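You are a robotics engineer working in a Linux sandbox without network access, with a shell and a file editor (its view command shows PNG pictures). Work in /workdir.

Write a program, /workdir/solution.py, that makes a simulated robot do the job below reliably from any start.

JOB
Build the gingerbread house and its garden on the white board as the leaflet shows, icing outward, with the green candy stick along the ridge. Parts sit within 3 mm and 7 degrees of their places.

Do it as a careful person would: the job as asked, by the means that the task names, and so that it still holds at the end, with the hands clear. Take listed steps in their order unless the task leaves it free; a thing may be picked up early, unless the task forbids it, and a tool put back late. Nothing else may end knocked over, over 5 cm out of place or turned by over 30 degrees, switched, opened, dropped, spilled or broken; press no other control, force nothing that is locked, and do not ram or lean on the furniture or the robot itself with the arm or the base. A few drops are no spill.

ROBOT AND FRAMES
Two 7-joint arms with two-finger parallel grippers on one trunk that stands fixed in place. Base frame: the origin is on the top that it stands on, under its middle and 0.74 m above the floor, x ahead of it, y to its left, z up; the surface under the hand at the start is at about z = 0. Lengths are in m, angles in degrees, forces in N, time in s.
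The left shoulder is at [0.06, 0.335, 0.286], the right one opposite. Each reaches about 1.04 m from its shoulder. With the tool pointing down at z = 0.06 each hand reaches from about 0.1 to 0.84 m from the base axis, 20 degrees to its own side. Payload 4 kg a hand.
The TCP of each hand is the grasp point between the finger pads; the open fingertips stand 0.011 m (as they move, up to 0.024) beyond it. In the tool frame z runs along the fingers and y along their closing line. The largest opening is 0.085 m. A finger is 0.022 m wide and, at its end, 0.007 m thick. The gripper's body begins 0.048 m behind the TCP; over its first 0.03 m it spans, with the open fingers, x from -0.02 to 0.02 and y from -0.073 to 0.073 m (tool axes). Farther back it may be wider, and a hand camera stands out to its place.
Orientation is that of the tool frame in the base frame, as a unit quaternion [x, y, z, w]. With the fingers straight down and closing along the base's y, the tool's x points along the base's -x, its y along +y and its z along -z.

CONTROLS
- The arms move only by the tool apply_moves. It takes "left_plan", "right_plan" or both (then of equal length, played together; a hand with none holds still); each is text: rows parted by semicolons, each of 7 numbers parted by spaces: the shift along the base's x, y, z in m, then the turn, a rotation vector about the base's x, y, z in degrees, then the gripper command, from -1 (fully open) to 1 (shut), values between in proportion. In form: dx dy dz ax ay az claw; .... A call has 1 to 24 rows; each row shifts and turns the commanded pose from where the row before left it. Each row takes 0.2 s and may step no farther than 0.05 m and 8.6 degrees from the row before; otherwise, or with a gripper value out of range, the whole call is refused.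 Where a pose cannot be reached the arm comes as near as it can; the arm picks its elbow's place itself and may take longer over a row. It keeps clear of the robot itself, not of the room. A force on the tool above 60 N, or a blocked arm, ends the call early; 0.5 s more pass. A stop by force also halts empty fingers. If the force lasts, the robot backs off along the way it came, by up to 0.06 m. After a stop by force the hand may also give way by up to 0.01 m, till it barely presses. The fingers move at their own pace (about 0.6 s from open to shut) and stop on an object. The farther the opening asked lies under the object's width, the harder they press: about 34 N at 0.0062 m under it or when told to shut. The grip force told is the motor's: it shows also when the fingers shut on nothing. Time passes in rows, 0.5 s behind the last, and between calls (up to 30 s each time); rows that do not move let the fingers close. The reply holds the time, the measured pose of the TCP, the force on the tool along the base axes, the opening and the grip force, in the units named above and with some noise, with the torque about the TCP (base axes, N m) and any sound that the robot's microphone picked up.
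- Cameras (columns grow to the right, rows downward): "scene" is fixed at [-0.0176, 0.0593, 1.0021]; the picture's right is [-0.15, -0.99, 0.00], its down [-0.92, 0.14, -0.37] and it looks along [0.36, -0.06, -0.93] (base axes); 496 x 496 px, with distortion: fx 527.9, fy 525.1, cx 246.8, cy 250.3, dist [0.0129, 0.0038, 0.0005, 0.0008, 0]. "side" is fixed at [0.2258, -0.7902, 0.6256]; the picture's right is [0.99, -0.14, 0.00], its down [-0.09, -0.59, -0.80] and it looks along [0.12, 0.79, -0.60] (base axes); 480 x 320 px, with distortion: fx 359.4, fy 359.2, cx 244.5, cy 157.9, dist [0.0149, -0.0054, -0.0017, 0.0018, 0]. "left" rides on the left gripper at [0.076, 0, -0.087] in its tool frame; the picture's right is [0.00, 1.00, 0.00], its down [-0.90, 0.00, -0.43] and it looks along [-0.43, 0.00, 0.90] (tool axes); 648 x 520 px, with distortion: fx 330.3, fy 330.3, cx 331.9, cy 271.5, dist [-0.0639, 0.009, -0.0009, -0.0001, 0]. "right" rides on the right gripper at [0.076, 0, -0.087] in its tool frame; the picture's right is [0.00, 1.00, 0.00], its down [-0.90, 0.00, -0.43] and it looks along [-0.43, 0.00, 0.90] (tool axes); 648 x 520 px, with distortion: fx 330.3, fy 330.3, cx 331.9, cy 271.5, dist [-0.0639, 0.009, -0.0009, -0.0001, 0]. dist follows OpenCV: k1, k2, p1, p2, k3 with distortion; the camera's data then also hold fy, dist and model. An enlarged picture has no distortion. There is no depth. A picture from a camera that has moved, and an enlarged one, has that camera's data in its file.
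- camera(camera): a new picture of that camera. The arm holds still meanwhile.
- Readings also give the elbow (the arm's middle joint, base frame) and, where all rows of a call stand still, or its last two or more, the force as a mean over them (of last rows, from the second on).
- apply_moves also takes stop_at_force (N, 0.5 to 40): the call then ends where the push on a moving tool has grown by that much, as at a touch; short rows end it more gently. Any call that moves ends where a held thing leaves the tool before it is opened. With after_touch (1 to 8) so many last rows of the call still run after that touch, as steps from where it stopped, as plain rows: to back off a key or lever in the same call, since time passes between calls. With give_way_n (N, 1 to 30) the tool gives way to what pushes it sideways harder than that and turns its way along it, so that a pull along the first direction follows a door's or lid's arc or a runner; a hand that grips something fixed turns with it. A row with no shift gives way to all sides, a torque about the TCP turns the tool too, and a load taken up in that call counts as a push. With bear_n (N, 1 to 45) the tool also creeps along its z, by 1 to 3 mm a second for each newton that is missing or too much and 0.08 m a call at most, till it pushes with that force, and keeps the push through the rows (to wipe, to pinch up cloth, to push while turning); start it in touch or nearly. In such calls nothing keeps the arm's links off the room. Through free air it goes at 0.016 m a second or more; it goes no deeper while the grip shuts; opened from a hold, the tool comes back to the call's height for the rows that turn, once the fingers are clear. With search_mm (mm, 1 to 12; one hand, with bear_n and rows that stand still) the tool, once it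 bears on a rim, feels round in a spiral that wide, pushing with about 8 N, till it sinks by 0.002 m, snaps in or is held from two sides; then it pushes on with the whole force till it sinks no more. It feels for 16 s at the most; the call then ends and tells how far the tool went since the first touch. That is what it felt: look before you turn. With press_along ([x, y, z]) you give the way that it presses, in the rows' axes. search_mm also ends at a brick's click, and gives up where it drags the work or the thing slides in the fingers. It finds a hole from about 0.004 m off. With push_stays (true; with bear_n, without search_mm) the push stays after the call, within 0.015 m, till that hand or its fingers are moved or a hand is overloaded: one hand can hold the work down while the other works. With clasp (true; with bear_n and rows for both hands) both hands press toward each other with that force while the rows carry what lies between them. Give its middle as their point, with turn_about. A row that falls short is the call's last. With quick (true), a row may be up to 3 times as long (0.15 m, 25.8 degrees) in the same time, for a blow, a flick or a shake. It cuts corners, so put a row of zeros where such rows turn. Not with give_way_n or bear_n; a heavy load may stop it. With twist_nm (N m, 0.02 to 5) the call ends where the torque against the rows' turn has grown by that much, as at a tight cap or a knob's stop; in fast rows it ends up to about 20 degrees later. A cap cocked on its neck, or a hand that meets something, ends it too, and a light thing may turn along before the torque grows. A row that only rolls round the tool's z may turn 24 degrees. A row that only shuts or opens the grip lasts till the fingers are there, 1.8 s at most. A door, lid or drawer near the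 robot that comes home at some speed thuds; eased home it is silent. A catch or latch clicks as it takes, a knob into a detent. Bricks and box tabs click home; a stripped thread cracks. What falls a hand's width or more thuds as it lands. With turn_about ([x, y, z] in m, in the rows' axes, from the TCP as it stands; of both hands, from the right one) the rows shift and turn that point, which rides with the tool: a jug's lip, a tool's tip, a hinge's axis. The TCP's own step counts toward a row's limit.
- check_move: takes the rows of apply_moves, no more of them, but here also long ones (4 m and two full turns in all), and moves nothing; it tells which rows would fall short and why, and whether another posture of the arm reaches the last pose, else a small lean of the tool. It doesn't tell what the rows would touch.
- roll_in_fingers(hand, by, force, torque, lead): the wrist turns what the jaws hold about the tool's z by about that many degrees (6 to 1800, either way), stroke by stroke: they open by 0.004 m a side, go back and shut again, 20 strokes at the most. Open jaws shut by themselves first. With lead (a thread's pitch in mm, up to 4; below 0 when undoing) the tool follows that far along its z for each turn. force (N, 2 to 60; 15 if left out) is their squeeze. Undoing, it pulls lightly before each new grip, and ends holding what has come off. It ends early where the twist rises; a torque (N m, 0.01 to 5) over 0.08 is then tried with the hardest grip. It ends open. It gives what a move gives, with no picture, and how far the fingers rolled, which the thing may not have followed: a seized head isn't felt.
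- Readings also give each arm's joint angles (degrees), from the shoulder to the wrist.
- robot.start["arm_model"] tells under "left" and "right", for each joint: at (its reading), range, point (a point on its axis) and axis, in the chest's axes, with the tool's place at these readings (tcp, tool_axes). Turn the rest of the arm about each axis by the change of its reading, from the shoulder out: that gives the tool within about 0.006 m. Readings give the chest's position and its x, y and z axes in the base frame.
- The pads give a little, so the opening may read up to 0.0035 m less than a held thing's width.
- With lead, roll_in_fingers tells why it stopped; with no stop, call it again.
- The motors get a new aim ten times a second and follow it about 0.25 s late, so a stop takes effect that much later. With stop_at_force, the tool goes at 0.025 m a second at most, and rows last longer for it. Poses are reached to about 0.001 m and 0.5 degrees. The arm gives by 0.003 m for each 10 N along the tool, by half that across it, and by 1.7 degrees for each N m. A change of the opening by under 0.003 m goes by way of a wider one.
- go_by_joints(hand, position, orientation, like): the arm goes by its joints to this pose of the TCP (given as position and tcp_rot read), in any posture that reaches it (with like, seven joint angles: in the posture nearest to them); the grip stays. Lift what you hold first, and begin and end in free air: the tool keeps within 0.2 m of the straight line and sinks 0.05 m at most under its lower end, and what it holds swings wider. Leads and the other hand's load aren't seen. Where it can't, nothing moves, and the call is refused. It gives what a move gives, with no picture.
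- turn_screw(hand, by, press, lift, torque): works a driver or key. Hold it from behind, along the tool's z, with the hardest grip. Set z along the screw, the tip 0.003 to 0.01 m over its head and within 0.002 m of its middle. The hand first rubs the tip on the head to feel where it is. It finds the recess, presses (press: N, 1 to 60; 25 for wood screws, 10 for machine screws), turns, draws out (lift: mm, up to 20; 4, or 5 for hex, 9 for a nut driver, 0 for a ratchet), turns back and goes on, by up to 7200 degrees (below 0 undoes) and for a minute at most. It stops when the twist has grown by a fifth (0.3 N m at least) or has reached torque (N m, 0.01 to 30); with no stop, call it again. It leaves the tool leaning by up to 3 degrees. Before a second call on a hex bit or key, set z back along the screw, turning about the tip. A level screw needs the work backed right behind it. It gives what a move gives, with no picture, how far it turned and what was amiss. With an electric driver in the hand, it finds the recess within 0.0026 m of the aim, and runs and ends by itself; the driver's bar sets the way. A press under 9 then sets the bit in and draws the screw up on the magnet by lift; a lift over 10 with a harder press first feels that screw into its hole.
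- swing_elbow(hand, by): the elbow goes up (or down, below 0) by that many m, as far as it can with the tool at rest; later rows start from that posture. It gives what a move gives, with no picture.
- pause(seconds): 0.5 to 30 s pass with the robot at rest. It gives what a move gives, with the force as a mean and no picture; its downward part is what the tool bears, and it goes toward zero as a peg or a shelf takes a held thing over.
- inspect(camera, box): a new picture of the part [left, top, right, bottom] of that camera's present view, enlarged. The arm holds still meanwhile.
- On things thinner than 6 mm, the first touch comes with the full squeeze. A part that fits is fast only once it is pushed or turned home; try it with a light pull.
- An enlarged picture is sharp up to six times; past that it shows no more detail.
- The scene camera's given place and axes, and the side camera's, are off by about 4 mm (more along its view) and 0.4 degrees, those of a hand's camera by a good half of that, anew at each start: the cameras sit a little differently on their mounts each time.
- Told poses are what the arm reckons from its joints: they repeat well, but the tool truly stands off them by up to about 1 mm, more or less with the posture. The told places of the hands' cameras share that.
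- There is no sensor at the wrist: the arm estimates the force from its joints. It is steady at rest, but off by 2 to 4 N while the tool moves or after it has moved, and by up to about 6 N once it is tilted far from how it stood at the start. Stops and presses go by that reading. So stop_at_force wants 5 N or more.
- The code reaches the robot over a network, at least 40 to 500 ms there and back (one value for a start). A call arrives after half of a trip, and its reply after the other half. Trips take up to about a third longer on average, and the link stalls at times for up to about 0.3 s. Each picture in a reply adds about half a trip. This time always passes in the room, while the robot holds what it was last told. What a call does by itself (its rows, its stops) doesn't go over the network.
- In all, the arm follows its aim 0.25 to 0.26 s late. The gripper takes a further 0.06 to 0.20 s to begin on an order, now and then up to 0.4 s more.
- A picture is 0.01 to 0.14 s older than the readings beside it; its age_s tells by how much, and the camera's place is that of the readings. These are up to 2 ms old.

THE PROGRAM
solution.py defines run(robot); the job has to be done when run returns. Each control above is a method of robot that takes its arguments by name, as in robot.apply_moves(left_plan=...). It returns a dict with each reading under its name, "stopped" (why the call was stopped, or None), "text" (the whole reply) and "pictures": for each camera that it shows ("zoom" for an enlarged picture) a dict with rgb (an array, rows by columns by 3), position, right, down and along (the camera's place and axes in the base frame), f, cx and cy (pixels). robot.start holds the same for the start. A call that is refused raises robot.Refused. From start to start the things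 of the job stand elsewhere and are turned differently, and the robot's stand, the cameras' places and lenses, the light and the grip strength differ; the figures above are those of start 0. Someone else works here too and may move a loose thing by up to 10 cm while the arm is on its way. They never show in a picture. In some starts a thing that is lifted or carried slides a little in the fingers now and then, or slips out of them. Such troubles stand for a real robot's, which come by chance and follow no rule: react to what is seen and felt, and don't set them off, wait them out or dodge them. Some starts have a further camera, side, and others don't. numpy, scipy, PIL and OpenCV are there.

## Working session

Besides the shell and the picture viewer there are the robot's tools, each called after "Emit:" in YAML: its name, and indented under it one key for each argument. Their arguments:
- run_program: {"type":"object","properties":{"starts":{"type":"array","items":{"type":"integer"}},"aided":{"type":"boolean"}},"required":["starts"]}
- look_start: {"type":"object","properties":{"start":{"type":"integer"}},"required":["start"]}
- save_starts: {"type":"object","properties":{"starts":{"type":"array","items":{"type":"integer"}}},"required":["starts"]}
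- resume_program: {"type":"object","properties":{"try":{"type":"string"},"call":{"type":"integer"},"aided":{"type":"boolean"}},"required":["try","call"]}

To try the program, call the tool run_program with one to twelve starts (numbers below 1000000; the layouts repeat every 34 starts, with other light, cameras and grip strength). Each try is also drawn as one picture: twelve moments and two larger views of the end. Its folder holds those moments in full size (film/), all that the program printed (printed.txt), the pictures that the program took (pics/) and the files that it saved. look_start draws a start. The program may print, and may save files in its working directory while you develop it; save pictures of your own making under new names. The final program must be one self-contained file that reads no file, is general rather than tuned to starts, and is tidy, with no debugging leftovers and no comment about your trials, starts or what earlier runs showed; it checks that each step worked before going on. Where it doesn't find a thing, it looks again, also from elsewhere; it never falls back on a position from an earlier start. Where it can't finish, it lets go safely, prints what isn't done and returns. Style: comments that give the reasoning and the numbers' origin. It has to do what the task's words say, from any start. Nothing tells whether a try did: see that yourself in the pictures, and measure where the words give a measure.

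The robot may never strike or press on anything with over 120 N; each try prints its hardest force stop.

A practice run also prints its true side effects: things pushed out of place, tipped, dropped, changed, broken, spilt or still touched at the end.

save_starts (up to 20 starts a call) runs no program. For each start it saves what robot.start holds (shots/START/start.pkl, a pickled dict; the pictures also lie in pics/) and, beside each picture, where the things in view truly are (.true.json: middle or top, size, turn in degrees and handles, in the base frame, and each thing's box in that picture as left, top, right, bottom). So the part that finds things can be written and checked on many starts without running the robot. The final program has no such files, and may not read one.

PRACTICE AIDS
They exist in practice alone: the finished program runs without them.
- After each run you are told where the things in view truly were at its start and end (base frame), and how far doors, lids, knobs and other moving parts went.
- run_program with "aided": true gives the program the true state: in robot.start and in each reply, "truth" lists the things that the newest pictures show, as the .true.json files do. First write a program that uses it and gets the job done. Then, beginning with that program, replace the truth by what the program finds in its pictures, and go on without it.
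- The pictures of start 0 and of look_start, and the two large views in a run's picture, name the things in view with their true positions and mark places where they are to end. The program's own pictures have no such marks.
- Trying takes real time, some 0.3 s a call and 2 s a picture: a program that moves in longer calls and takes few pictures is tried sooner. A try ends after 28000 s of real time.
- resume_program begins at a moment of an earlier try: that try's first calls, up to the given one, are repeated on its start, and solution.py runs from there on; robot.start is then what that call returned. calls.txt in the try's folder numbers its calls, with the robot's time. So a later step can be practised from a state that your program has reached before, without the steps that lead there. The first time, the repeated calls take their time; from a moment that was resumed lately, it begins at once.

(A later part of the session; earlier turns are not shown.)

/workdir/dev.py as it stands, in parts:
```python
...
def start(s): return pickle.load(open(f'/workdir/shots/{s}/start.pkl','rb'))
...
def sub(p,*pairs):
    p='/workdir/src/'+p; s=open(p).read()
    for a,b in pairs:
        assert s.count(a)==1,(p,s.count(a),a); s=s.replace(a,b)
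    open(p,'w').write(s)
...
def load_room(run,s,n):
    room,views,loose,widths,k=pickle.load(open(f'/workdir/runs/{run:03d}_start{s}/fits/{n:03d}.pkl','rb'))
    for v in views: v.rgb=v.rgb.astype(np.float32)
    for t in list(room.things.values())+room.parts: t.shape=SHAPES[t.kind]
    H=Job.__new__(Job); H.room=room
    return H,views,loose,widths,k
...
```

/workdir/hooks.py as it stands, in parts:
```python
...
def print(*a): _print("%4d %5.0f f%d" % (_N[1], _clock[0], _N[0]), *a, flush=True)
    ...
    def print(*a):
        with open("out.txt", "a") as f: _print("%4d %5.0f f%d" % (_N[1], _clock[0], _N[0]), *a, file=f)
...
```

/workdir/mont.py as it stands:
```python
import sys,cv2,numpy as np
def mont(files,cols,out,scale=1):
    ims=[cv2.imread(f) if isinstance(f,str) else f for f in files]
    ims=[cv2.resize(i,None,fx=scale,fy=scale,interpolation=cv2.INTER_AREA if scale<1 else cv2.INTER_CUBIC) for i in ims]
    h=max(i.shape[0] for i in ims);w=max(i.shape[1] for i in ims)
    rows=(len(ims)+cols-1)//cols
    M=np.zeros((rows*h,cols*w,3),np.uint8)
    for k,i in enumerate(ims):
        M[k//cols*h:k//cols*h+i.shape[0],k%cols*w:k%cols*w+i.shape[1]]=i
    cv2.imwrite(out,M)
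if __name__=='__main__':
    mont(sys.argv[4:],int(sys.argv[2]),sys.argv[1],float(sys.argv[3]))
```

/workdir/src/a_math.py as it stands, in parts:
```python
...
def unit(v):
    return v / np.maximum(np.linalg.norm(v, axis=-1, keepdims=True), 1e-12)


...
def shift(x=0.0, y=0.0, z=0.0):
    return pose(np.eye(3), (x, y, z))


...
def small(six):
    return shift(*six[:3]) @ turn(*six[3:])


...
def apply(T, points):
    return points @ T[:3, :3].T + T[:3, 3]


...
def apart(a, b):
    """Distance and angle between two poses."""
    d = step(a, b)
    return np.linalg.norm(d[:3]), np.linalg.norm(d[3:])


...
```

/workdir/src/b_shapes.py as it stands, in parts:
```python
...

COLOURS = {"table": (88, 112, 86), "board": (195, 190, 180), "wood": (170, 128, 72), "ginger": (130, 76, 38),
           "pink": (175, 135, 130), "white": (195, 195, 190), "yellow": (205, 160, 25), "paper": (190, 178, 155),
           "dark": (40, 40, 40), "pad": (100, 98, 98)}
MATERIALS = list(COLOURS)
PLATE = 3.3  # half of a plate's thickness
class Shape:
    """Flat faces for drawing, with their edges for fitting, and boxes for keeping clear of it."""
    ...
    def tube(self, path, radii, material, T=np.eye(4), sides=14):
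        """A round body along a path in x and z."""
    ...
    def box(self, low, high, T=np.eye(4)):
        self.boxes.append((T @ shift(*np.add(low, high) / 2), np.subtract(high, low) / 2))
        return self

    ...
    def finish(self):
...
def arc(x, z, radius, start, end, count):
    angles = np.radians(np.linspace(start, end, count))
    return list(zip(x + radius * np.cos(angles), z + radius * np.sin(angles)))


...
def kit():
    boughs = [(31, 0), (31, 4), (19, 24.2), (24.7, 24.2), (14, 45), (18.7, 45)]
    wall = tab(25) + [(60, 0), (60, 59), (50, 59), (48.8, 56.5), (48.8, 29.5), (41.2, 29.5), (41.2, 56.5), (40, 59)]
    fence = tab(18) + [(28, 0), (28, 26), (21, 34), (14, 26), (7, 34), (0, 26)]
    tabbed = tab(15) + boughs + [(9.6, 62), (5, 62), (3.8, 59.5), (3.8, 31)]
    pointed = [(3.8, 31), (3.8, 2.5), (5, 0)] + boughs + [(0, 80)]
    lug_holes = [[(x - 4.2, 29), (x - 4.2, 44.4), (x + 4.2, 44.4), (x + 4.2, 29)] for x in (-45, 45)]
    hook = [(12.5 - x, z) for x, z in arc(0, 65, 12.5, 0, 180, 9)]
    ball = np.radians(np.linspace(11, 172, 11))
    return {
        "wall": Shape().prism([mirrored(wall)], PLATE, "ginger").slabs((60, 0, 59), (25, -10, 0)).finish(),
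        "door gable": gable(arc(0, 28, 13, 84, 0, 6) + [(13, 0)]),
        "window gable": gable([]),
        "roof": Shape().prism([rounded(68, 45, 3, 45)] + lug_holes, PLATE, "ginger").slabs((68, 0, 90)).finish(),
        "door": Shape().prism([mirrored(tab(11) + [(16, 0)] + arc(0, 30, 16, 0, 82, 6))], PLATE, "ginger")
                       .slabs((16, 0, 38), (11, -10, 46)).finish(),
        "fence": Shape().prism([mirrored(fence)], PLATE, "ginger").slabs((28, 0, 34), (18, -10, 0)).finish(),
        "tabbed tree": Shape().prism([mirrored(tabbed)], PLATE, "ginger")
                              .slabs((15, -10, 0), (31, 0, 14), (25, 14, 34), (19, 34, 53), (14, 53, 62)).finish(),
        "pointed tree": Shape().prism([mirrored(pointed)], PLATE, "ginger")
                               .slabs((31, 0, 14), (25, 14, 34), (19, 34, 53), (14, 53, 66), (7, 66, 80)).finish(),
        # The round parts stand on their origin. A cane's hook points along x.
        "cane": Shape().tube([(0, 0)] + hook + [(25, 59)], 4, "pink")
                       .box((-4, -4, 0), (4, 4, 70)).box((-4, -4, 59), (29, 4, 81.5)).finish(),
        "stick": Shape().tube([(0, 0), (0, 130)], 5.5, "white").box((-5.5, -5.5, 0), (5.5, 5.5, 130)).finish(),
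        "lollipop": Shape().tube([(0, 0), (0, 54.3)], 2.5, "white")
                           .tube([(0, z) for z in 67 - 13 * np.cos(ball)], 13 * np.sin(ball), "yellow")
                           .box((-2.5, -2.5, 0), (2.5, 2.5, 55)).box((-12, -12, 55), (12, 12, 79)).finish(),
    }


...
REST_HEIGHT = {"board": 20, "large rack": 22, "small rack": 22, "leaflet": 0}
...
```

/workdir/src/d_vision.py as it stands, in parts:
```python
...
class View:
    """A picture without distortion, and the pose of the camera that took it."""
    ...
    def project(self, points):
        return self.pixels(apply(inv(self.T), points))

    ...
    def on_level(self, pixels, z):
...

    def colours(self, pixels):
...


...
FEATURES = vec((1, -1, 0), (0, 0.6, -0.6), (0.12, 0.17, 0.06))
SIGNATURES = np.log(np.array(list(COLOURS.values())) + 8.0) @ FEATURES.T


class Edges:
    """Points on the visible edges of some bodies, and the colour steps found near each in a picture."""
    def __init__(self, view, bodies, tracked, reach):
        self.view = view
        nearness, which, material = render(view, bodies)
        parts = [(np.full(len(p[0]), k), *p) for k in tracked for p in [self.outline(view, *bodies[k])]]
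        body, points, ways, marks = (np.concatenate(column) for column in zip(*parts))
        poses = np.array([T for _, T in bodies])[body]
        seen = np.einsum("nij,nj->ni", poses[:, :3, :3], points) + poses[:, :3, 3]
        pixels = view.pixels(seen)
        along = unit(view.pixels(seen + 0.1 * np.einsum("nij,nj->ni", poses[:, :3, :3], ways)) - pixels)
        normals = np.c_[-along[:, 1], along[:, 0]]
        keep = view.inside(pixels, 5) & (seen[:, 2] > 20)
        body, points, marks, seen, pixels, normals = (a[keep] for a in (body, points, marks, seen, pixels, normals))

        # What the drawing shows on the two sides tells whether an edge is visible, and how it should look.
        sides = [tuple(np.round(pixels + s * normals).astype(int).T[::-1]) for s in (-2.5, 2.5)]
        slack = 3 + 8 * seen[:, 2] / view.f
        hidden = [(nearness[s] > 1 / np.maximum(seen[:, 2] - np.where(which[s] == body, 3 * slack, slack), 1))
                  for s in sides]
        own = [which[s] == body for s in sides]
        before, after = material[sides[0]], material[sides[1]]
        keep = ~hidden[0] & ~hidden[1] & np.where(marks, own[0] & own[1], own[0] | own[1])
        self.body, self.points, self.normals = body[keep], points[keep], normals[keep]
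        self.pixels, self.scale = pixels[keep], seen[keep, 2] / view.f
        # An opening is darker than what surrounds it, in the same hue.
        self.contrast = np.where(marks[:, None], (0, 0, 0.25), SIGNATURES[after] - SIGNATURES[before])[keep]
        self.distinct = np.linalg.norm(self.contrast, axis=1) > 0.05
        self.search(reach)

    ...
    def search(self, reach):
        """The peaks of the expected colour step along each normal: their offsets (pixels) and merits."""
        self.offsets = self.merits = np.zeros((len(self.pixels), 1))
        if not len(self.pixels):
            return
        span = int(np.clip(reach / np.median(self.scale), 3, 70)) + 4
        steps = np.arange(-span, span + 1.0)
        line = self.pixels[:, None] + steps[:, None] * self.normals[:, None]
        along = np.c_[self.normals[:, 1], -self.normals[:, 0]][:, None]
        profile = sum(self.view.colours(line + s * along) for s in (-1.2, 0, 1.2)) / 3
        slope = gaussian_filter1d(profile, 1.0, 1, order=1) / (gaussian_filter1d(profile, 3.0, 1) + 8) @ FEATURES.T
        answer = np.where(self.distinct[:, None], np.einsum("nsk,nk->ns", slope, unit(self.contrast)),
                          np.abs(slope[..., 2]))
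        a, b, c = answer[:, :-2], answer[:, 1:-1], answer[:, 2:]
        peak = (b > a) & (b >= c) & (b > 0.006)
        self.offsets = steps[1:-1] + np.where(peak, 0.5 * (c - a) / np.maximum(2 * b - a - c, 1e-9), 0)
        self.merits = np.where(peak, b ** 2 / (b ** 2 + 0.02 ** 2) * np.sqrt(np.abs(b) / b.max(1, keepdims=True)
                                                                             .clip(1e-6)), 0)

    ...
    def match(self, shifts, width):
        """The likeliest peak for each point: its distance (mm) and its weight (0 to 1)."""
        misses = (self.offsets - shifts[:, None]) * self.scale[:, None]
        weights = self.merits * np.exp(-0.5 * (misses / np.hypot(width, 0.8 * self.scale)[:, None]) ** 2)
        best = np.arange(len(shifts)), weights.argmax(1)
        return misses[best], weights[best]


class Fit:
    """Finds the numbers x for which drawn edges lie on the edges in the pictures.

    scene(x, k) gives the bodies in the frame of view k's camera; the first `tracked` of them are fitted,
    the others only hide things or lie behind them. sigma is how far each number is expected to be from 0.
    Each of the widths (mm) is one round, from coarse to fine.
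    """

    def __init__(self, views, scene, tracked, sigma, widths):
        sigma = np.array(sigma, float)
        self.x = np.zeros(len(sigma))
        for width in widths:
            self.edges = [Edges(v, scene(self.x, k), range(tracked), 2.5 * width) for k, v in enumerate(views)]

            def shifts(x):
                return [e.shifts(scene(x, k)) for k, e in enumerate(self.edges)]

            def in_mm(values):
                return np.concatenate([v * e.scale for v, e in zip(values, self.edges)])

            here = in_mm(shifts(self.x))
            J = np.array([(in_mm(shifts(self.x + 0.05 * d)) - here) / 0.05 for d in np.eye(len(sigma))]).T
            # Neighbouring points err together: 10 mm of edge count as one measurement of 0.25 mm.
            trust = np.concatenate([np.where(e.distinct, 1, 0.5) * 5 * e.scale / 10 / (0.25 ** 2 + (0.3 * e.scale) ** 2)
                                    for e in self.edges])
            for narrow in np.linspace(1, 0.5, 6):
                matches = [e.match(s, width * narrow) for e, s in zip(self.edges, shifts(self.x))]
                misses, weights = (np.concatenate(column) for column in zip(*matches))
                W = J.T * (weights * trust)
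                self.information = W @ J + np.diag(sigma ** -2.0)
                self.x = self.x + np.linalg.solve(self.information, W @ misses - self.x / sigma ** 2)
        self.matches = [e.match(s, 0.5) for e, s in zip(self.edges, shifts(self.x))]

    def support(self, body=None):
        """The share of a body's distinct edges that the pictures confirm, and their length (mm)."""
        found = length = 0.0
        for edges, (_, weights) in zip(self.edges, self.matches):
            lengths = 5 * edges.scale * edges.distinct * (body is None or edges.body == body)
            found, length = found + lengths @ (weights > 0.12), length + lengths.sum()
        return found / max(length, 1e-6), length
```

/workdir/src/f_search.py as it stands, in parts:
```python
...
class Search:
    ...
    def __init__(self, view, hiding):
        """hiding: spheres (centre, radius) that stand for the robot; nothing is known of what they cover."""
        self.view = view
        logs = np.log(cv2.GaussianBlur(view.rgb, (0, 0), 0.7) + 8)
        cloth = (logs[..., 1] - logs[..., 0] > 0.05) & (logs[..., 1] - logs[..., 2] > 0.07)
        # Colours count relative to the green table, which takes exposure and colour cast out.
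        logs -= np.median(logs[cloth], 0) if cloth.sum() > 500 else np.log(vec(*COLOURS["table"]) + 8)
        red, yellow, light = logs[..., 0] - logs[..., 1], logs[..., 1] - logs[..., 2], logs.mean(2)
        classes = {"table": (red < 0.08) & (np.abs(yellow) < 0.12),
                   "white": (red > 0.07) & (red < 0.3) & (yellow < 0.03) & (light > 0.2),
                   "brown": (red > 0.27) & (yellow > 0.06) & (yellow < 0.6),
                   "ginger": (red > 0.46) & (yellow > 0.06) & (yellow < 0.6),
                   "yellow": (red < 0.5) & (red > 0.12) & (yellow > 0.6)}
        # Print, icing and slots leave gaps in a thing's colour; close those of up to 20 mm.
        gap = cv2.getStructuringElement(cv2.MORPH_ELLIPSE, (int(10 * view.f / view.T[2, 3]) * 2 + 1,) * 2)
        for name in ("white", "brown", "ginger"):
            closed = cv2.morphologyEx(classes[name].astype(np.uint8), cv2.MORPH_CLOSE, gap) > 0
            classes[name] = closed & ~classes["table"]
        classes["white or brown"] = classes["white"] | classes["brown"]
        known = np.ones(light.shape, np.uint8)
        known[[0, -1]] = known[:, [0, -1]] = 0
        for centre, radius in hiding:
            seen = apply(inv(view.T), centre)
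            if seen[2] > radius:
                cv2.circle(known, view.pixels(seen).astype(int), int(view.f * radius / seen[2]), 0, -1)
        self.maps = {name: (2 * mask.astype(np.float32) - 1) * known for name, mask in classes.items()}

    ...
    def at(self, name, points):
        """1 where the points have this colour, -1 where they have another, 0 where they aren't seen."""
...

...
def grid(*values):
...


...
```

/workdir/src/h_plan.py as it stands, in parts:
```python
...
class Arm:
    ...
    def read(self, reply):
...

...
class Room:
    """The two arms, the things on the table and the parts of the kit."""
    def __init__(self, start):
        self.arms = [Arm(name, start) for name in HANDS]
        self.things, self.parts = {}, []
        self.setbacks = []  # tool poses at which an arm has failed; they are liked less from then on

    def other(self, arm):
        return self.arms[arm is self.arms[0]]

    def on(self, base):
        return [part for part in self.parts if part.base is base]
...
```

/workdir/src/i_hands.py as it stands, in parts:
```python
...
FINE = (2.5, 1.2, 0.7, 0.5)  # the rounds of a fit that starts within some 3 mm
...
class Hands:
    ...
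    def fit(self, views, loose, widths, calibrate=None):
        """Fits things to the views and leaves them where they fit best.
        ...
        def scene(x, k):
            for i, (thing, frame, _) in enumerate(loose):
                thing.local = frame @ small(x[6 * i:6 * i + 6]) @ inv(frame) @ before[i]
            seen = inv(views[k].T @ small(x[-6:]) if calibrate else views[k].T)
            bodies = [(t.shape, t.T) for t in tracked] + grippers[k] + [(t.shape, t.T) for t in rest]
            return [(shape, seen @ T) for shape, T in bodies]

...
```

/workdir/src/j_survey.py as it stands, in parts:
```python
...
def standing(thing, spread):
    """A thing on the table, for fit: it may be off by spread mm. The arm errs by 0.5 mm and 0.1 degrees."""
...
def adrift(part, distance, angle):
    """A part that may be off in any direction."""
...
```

View /workdir/v/a.png

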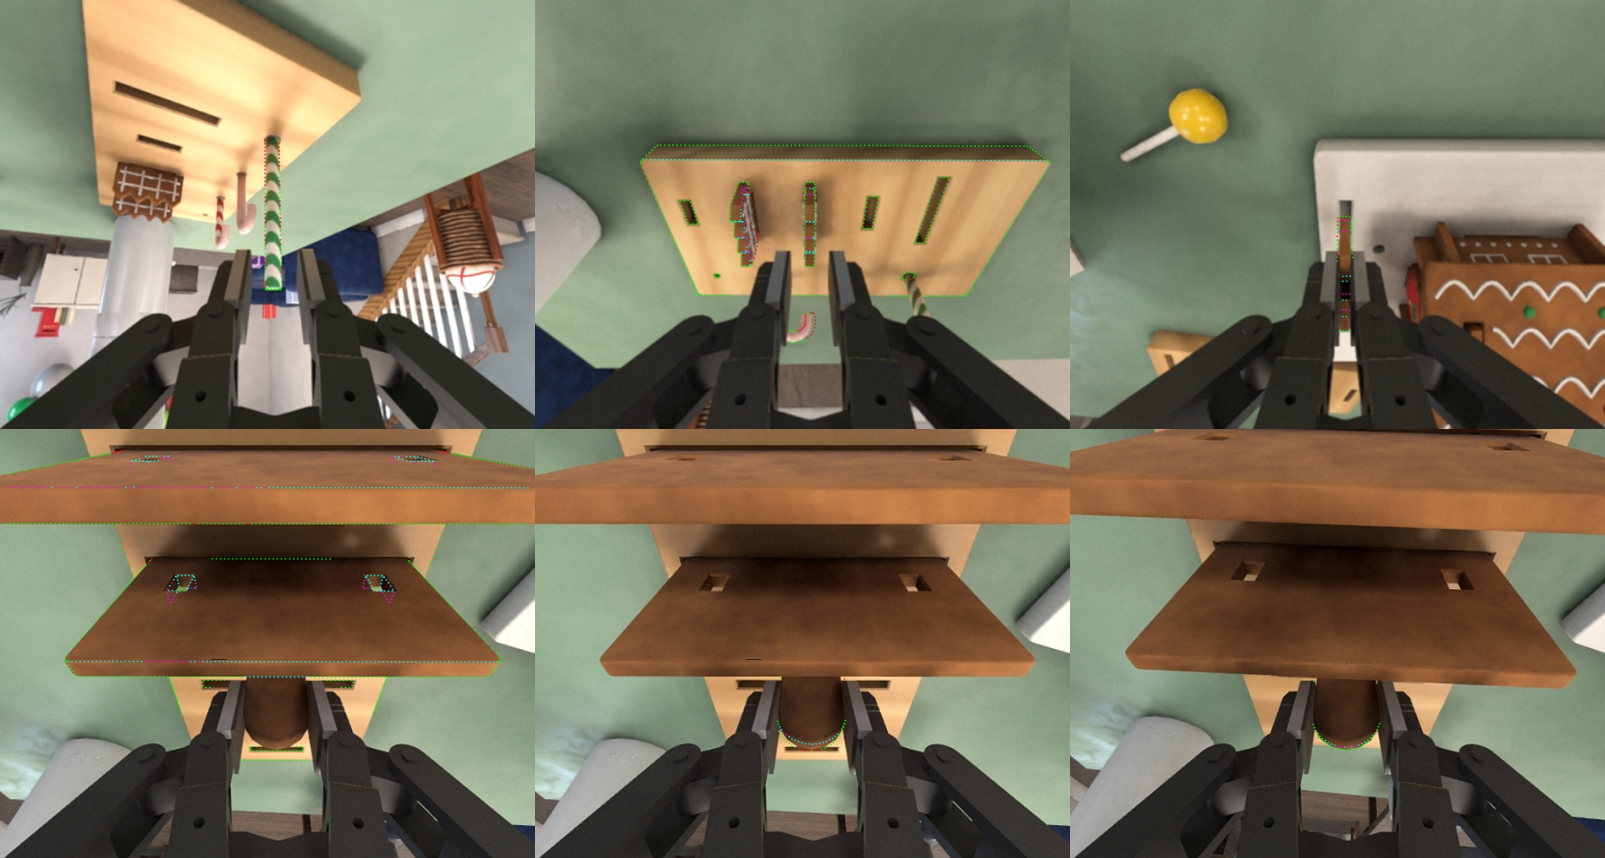

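```bash
cd /workdir && export OMP_NUM_THREADS=1 OPENBLAS_NUM_THREADS=1 && cp -r src bak/src_2 && python - <<'P'
from dev import *
# colours of the candy, relative to the board/table in the same picture
import cv2
H,views,loose,widths,k=load_room(17,1,119); v=views[0]; st=loose[0][0]
pts=v.project(apply(st.T,grid([0],[0],np.arange(25,125,.7))))
c=v.colours(pts[None])[0]; o=np.argsort(c[:,0]); print('stick',c[o[:20]].mean(0),c[o[-20:]].mean(0),'table',v.rgb[100:140,500:560].mean((0,1)))
ims=[cv2.resize(v.rgb[180:360,230:380,::-1].astype(np.uint8),None,fx=4,fy=4,interpolation=cv2.INTER_CUBIC)]
for cane in [p for p in H.room.parts if p.kind=='cane']:
    c=v.colours(v.project(apply(cane.T,grid([0],[0],np.arange(22,60,.5))))[None])[0]; o=np.argsort(c[:,1]); print('cane',c[o[:10]].mean(0),c[o[-10:]].mean(0))
S=start(0); V=View(S['pictures']['side'],'side'); 
for px in ((10,120),(240,20),(470,40),(470,300),(10,310)): print(px,V.on_level(px,0).round())
ims.append(cv2.resize(V.rgb[:,:,::-1].astype(np.uint8),None,fx=2,fy=2))
mont(ims,2,'v/a.png',.8)
P
```

```text
stick [ 59.89 116.52  61.3 ] [218.98 200.63 182.55] table [169.48 191.34 159.07]
cane [148.    48.16  36.9 ] [212.39 170.93 148.43]
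cane [160.17 105.09  80.51] [183.89 128.36 107.3 ]
(10, 120) [-410.  372.    0.]
(240, 20) [ 523. 1425.    0.]
(470, 40) [1662.  893.    0.]
(470, 300) [ 707. -469.    0.]
(10, 310) [-152. -363.    0.]
```

View /workdir/v/a.png

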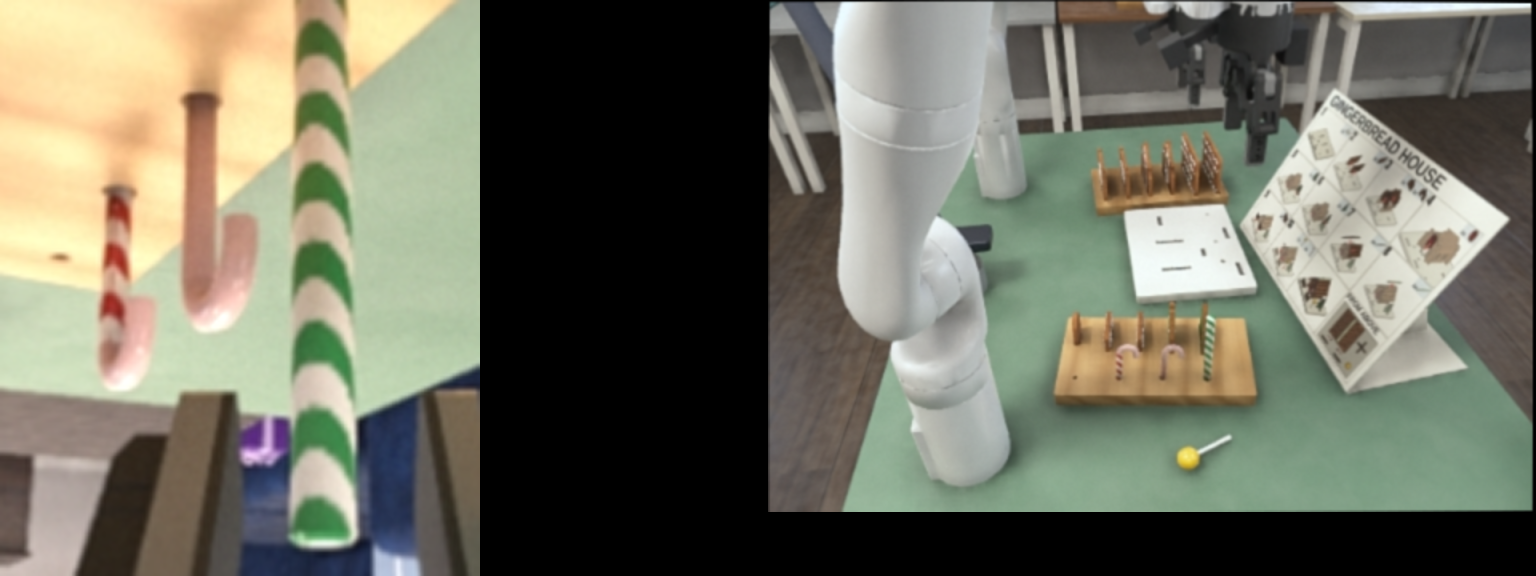

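```bash
cd /workdir && ls v | head -50 | tr '\n' ' '; ls runs | head -12 | tr '\n' ' '; ls runs/001*/pics runs/002*/pics | head -70 | tr '\n' ' '
```

```text
a.png m1.png m2.png 003_start0 004_start0 005_start0 006_start0 007_start0 008_start1 008_start13 008_start16 008_start24 008_start4 008_start7 009_start2 ls: cannot access 'runs/001*/pics': No such file or directory
ls: cannot access 'runs/002*/pics': No such file or directory
```

```bash
cd /workdir && ls pics runs/003_start0/pics runs/004_start0/pics | grep -v json | tr '\n' ' ' | cut -c1-1500; ls start0/pics shots/0/pics
```

```text
pics:  runs/003_start0/pics: 000_left.png 000_right.png 000_scene.png 000_side.png 002_scene.png 003_zoom.png 004_zoom.png 005_zoom.png 006_zoom.png 007_zoom.png 008_zoom.png 009_zoom.png 010_zoom.png 011_zoom.png 012_zoom.png 013_zoom.png 014_zoom.png 015_zoom.png  runs/004_start0/pics: 000_left.png 000_right.png 000_scene.png 000_side.png 003_left.png 004_zoom.png 007_left.png 008_zoom.png 010_left.png 011_zoom.png 013_left.png 014_zoom.png 017_left.png 018_zoom.png 020_left.png 021_zoom.png 023_left.png 024_zoom.png 027_left.png 028_zoom.png 030_left.png 031_zoom.png 034_left.png 035_zoom.png 037_left.png 038_zoom.png 041_left.png 042_zoom.png 043_zoom.png 044_zoom.png 046_left.png 047_zoom.png 
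shots/0/pics:
000_left.json
000_left.png
000_left.true.json
000_right.json
000_right.png
000_right.true.json
000_scene.json
000_scene.png
000_scene.true.json
000_side.json
000_side.png
000_side.true.json

start0/pics:
000_left.json
000_left.png
000_right.json
000_right.png
000_scene.json
000_scene.png
000_side.json
000_side.png
```

```bash
cd /workdir && python mont.py v/a.png 7 0.42 runs/003_start0/pics/*zoom.png
```

```text
(no output)
```

View /workdir/v/a.png

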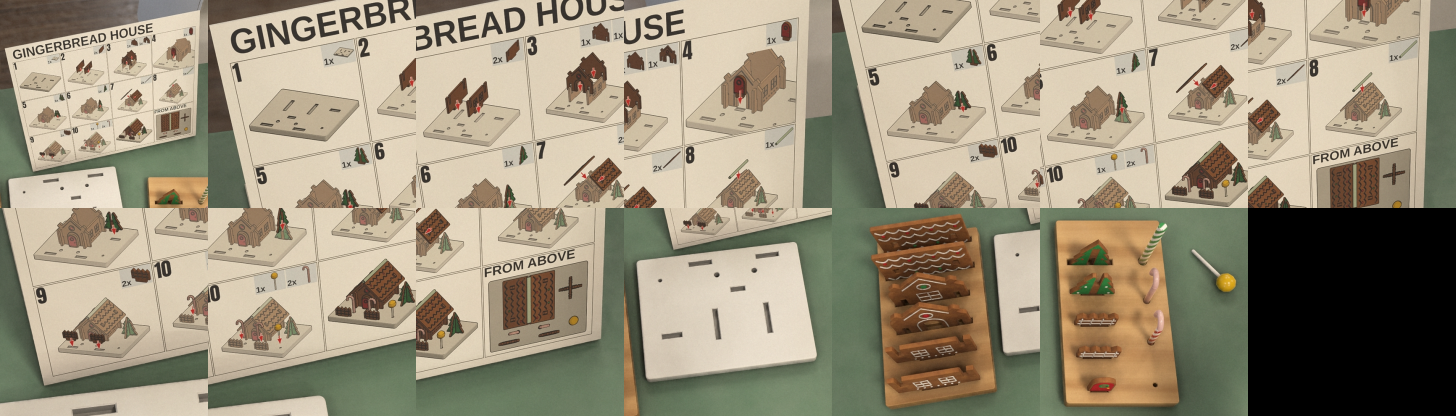

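```bash
cd /workdir && python mont.py v/a.png 2 1.5 runs/003_start0/pics/011_zoom.png runs/003_start0/pics/012_zoom.png
```

```text
(no output)
```

View /workdir/v/a.png

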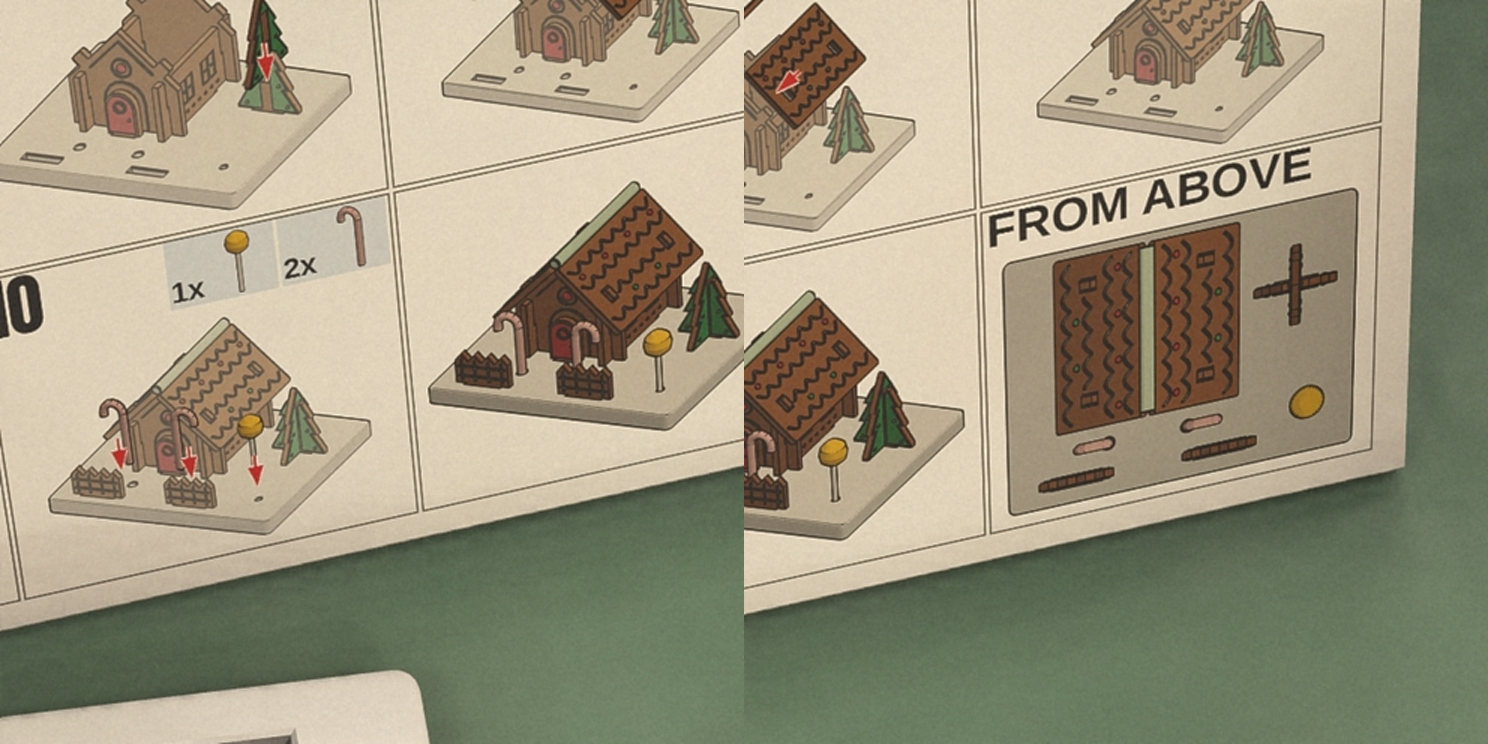

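```bash
cd /workdir && export OMP_NUM_THREADS=1 OPENBLAS_NUM_THREADS=1 && python - <<'P'
from dev import *
sub('b_shapes.py',
('''COLOURS = {"table": (88, 112, 86), "board": (195, 190, 180), "wood": (170, 128, 72), "ginger": (130, 76, 38),
           "pink": (175, 135, 130), "white": (195, 195, 190), "yellow": (205, 160, 25), "paper": (190, 178, 155),
           "dark": (40, 40, 40), "pad": (100, 98, 98)}
''','''COLOURS = {"table": [(88, 112, 86)], "board": [(195, 190, 180)], "wood": [(170, 128, 72)], "ginger": [(130, 76, 38)],
           "white": [(195, 195, 190)], "yellow": [(205, 160, 25)], "paper": [(190, 178, 155)],
           "dark": [(40, 40, 40)], "pad": [(100, 98, 98)],
           "red candy": [(175, 135, 130), (135, 40, 35), (195, 180, 170)], "green candy": [(195, 195, 190), (45, 110, 55)],
           "room": [(60, 50, 45), (190, 190, 190), (70, 80, 120)]}
'''),
('''    hook = [(12.5 - x, z) for x, z in arc(0, 65, 12.5, 0, 180, 9)]
''','''    hook = [(11 - x, z) for x, z in arc(0, 65.5, 11, 0, 185, 9)] + [(21.7, 62), (21.5, 60)]
'''),
('''Shape().tube([(0, 0)] + hook + [(25, 59)], 4, "pink")
                       .box((-4, -4, 0), (4, 4, 70)).box((-4, -4, 59), (29, 4, 81.5)).finish(),''',
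'''Shape().tube([(0, 0), (0, 63.5)] + hook, [4, 4] + [4.2] * 10 + [3.2], "red candy")
                       .box((-4, -4, 0), (4, 4, 70)).box((-4, -4, 59), (26.2, 4, 81)).finish(),'''),
('5.5, "white").box((-5.5','5.5, "green candy").box((-5.5'))
sub('f_search.py',('vec(*COLOURS["table"])','vec(*COLOURS["table"][0])'))
sub('d_vision.py',
('''SIGNATURES = np.log(np.array(list(COLOURS.values())) + 8.0) @ FEATURES.T
''','''SIGNATURES = np.log(np.array([(3 * colours)[:3] for colours in COLOURS.values()]) + 8.0) @ FEATURES.T
'''),
('''        before, after = material[sides[0]], material[sides[1]]
''','''        ground = view.on_level(pixels, 0)
        beyond = (np.abs(ground - (300, 0, 0)) > (430, 700, 1)).any(1)  # past the table's edges, any colour may show
        before, after = (np.where(beyond & (which[s] < 0), MATERIALS.index("room"), material[s]) for s in sides)
'''),
('''        self.contrast = np.where(marks[:, None], (0, 0, 0.25), SIGNATURES[after] - SIGNATURES[before])[keep]
        self.distinct = np.linalg.norm(self.contrast, axis=1) > 0.05
''','''        contrast = (SIGNATURES[after][:, None] - SIGNATURES[before][:, :, None]).reshape(-1, 9, 3)
        self.contrast = np.where(marks[:, None, None], (0, 0, 0.25), contrast)[keep]
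        self.distinct = (np.linalg.norm(self.contrast, axis=2).max(1) > 0.05) & (marks | (before != after))[keep]
'''),
('''np.einsum("nsk,nk->ns", slope, unit(self.contrast)),
''','''(slope @ unit(self.contrast).transpose(0, 2, 1)).max(2),
'''),
('''class Fit:
''','''    def votes(self, shifts, width):
        """Much the same weights, summed up for many sets of shifts (mm) at once."""
        places = np.arange(-60, 61) * width / 2
        misses = self.offsets * self.scale[:, None]
        table = np.zeros((len(misses), len(places)))
        point, peak = np.nonzero(self.merits)
        np.maximum.at(table, point, self.merits[point, peak, None]
                      * np.exp(-0.5 * ((misses[point, peak, None] - places) / width) ** 2))
        table *= (self.scale * np.where(self.distinct, 1, 0.3))[:, None]
        return table[np.arange(len(table)), np.clip(np.round(2 * shifts / width).astype(int) + 60, 0, 120)].sum(1)


class Fit:
'''.replace('    def votes','\0',1).replace('\0','    def votes')),
('''    Each of the widths (mm) is one round, from coarse to fine.
    """

    def __init__(self, views, scene, tracked, sigma, widths):
        sigma = np.array(sigma, float)
        self.x = np.zeros(len(sigma))
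        for width in widths:
            self.edges = [Edges(v, scene(self.x, k), range(tracked), 2.5 * width) for k, v in enumerate(views)]
''','''    Each of the widths (mm) is one round, from coarse to fine. A round wider than 5 mm begins with a random
    search, so that it isn't caught by a wrong edge on the way.
    """

    def __init__(self, views, scene, tracked, sigma, widths):
        sigma = np.array(sigma, float)
        self.x = np.zeros(len(sigma))
        for width in widths:
            self.edges = [Edges(v, scene(self.x, k), range(tracked), 2.5 * width) for k, v in enumerate(views)]
'''),
('''            # Neighbouring points err together''','''            if width > 5:
                self.x, width = self.x + self.scatter(J, sigma), 2
            # Neighbouring points err together'''),
('''    def support(self, body=None):''','''    def scatter(self, J, sigma):
        """The step with the most votes; each round of tries is drawn round the best ones of the round before."""
        random, best = np.random.default_rng(0), np.zeros((1, len(sigma)))
        ends = np.cumsum([len(e.scale) for e in self.edges])[:-1]
        for spread, width in ((1.2, 2.0), (0.4, 1.5), (0.15, 1.0), (0.07, 1.0)):
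            noise = random.normal(size=(1500, len(sigma))) * random.random((1500, 1)) ** 0.3
            tries = np.vstack([best, best[random.integers(len(best), size=1500)] + spread * sigma * noise])
            votes = sum(e.votes(s, width) for e, s in zip(self.edges, np.split(tries @ J.T, ends, 1)))
            best = tries[np.argsort(-votes * np.exp(-0.01 * ((tries / sigma) ** 2).sum(1)))[:25]]
        return best[0]

    def support(self, body=None):'''))
s=open('src/d_vision.py').read().replace('weights[best]\n\n\n    def votes','weights[best]\n\n    def votes'); open('src/d_vision.py','w').write(s)
sub('h_plan.py',('''        self.things, self.parts = {}, []
''','''        self.things, self.parts = {}, []
        # What the hands' cameras see of the robot behind the things.
        self.backdrop = Shape().tube([(-15, 0), (-110, 680)], 25, "room")
        for arm in self.arms:
            self.backdrop.tube([(0, 0), (0, 330)], 48, "room", shift(*arm.chain.shoulder[:2]))
        self.backdrop.finish()
'''))
P
cat > t17.py <<'P'
from dev import *
import re
# convergence of the wide round on recorded views, from wrong starts
rng=np.random.default_rng(1); res={}
for s in (0,4,1):
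    lines=[l for l in open(f'runs/017_start{s}/out.txt') if 'refit' in l]
    for l in lines[:70:2]:
        n=int(l.split()[2][1:]); H,views,loose,widths,k=load_room(17,s,n); H.room.backdrop=Room(start(s)).backdrop
        th=loose[0][0]
        if th.base in H.room.arms or len(views)>1: continue
        base=th.kind in REST_HEIGHT
        t=time.time(); f=H.fit(views,loose,FINE); t0=time.time()-t; ref=th.local; sup=f.of[th][0]
        th.local=ref@small(np.r_[rng.normal(0,4,2),0,0,0,rng.normal(0,1)]) if base else ref@small(np.r_[rng.normal(0,3,3),rng.normal(0,3,3)])
        st=th.local
        out=[]
        for w in ((8,)+FINE[1:],(5,)+FINE[1:]):
            th.local=st; t=time.time(); f=H.fit(views,[standing(th,5) if base else adrift(th,4,4)],w); out+=[f.of[th][0],apart(ref@shift(*th.shape.middle),th.local@shift(*th.shape.middle))[0],time.time()-t]
        res.setdefault(th.kind,[]).append([sup]+out)
for k,v in res.items():
    v=np.array(v); print(k,len(v),'sup',v[:,0].round(2).min(),np.median(v[:,0]).round(2),'wide ok',np.mean(v[:,1]>v[:,0]-.08).round(2),np.median(v[:,2]).round(1),v[:,3].mean().round(2),'plain ok',np.mean(v[:,4]>v[:,0]-.08).round(2),np.median(v[:,5]).round(1),v[:,6].mean().round(2))
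P
python - <<'P'
from dev import *
sub('i_hands.py',('''[(t.shape, t.T) for t in rest]
            return [(shape, seen @ T) for shape, T in bodies]''','''[(t.shape, t.T) for t in rest]
            return [(shape, seen @ T) for shape, T in bodies] + [(self.room.backdrop, seen)]'''))
P
timeout 580 python t17.py
```

```text
large rack 42 sup 0.82 0.99 wide ok 1.0 0.0 0.21 plain ok 0.95 0.0 0.12
board 56 sup 0.81 1.0 wide ok 1.0 0.0 0.2 plain ok 1.0 0.0 0.12
small rack 7 sup 1.0 1.0 wide ok 1.0 0.0 0.23 plain ok 1.0 0.0 0.14
```

```bash
cd /workdir && export OMP_NUM_THREADS=1 OPENBLAS_NUM_THREADS=1 && sed -i 's/lines\[:70:2\]/[l for l in lines[:260] if "rack" not in l and "board" not in l]/' t17.py && timeout 580 python t17.py
```

```text
wall 14 sup 0.75 0.94 wide ok 1.0 2.2 0.1 plain ok 1.0 1.9 0.08
window gable 6 sup 0.65 0.9 wide ok 0.83 7.5 0.1 plain ok 0.83 5.2 0.08
door gable 6 sup 0.73 0.87 wide ok 1.0 3.3 0.09 plain ok 1.0 4.0 0.08
door 8 sup 0.56 0.87 wide ok 0.88 4.0 0.08 plain ok 0.88 3.1 0.08
tabbed tree 6 sup 0.97 1.0 wide ok 1.0 1.1 0.09 plain ok 0.83 3.2 0.08
pointed tree 6 sup 0.83 0.97 wide ok 1.0 2.2 0.09 plain ok 1.0 2.3 0.08
roof 14 sup 0.75 0.97 wide ok 1.0 5.0 0.09 plain ok 0.79 3.6 0.08
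stick 5 sup 0.41 0.9 wide ok 1.0 5.3 0.1 plain ok 0.6 3.6 0.09
fence 20 sup 0.75 0.99 wide ok 1.0 1.9 0.09 plain ok 0.8 2.9 0.08
cane 20 sup 0.77 1.0 wide ok 0.95 1.6 0.09 plain ok 0.75 1.7 0.08
```

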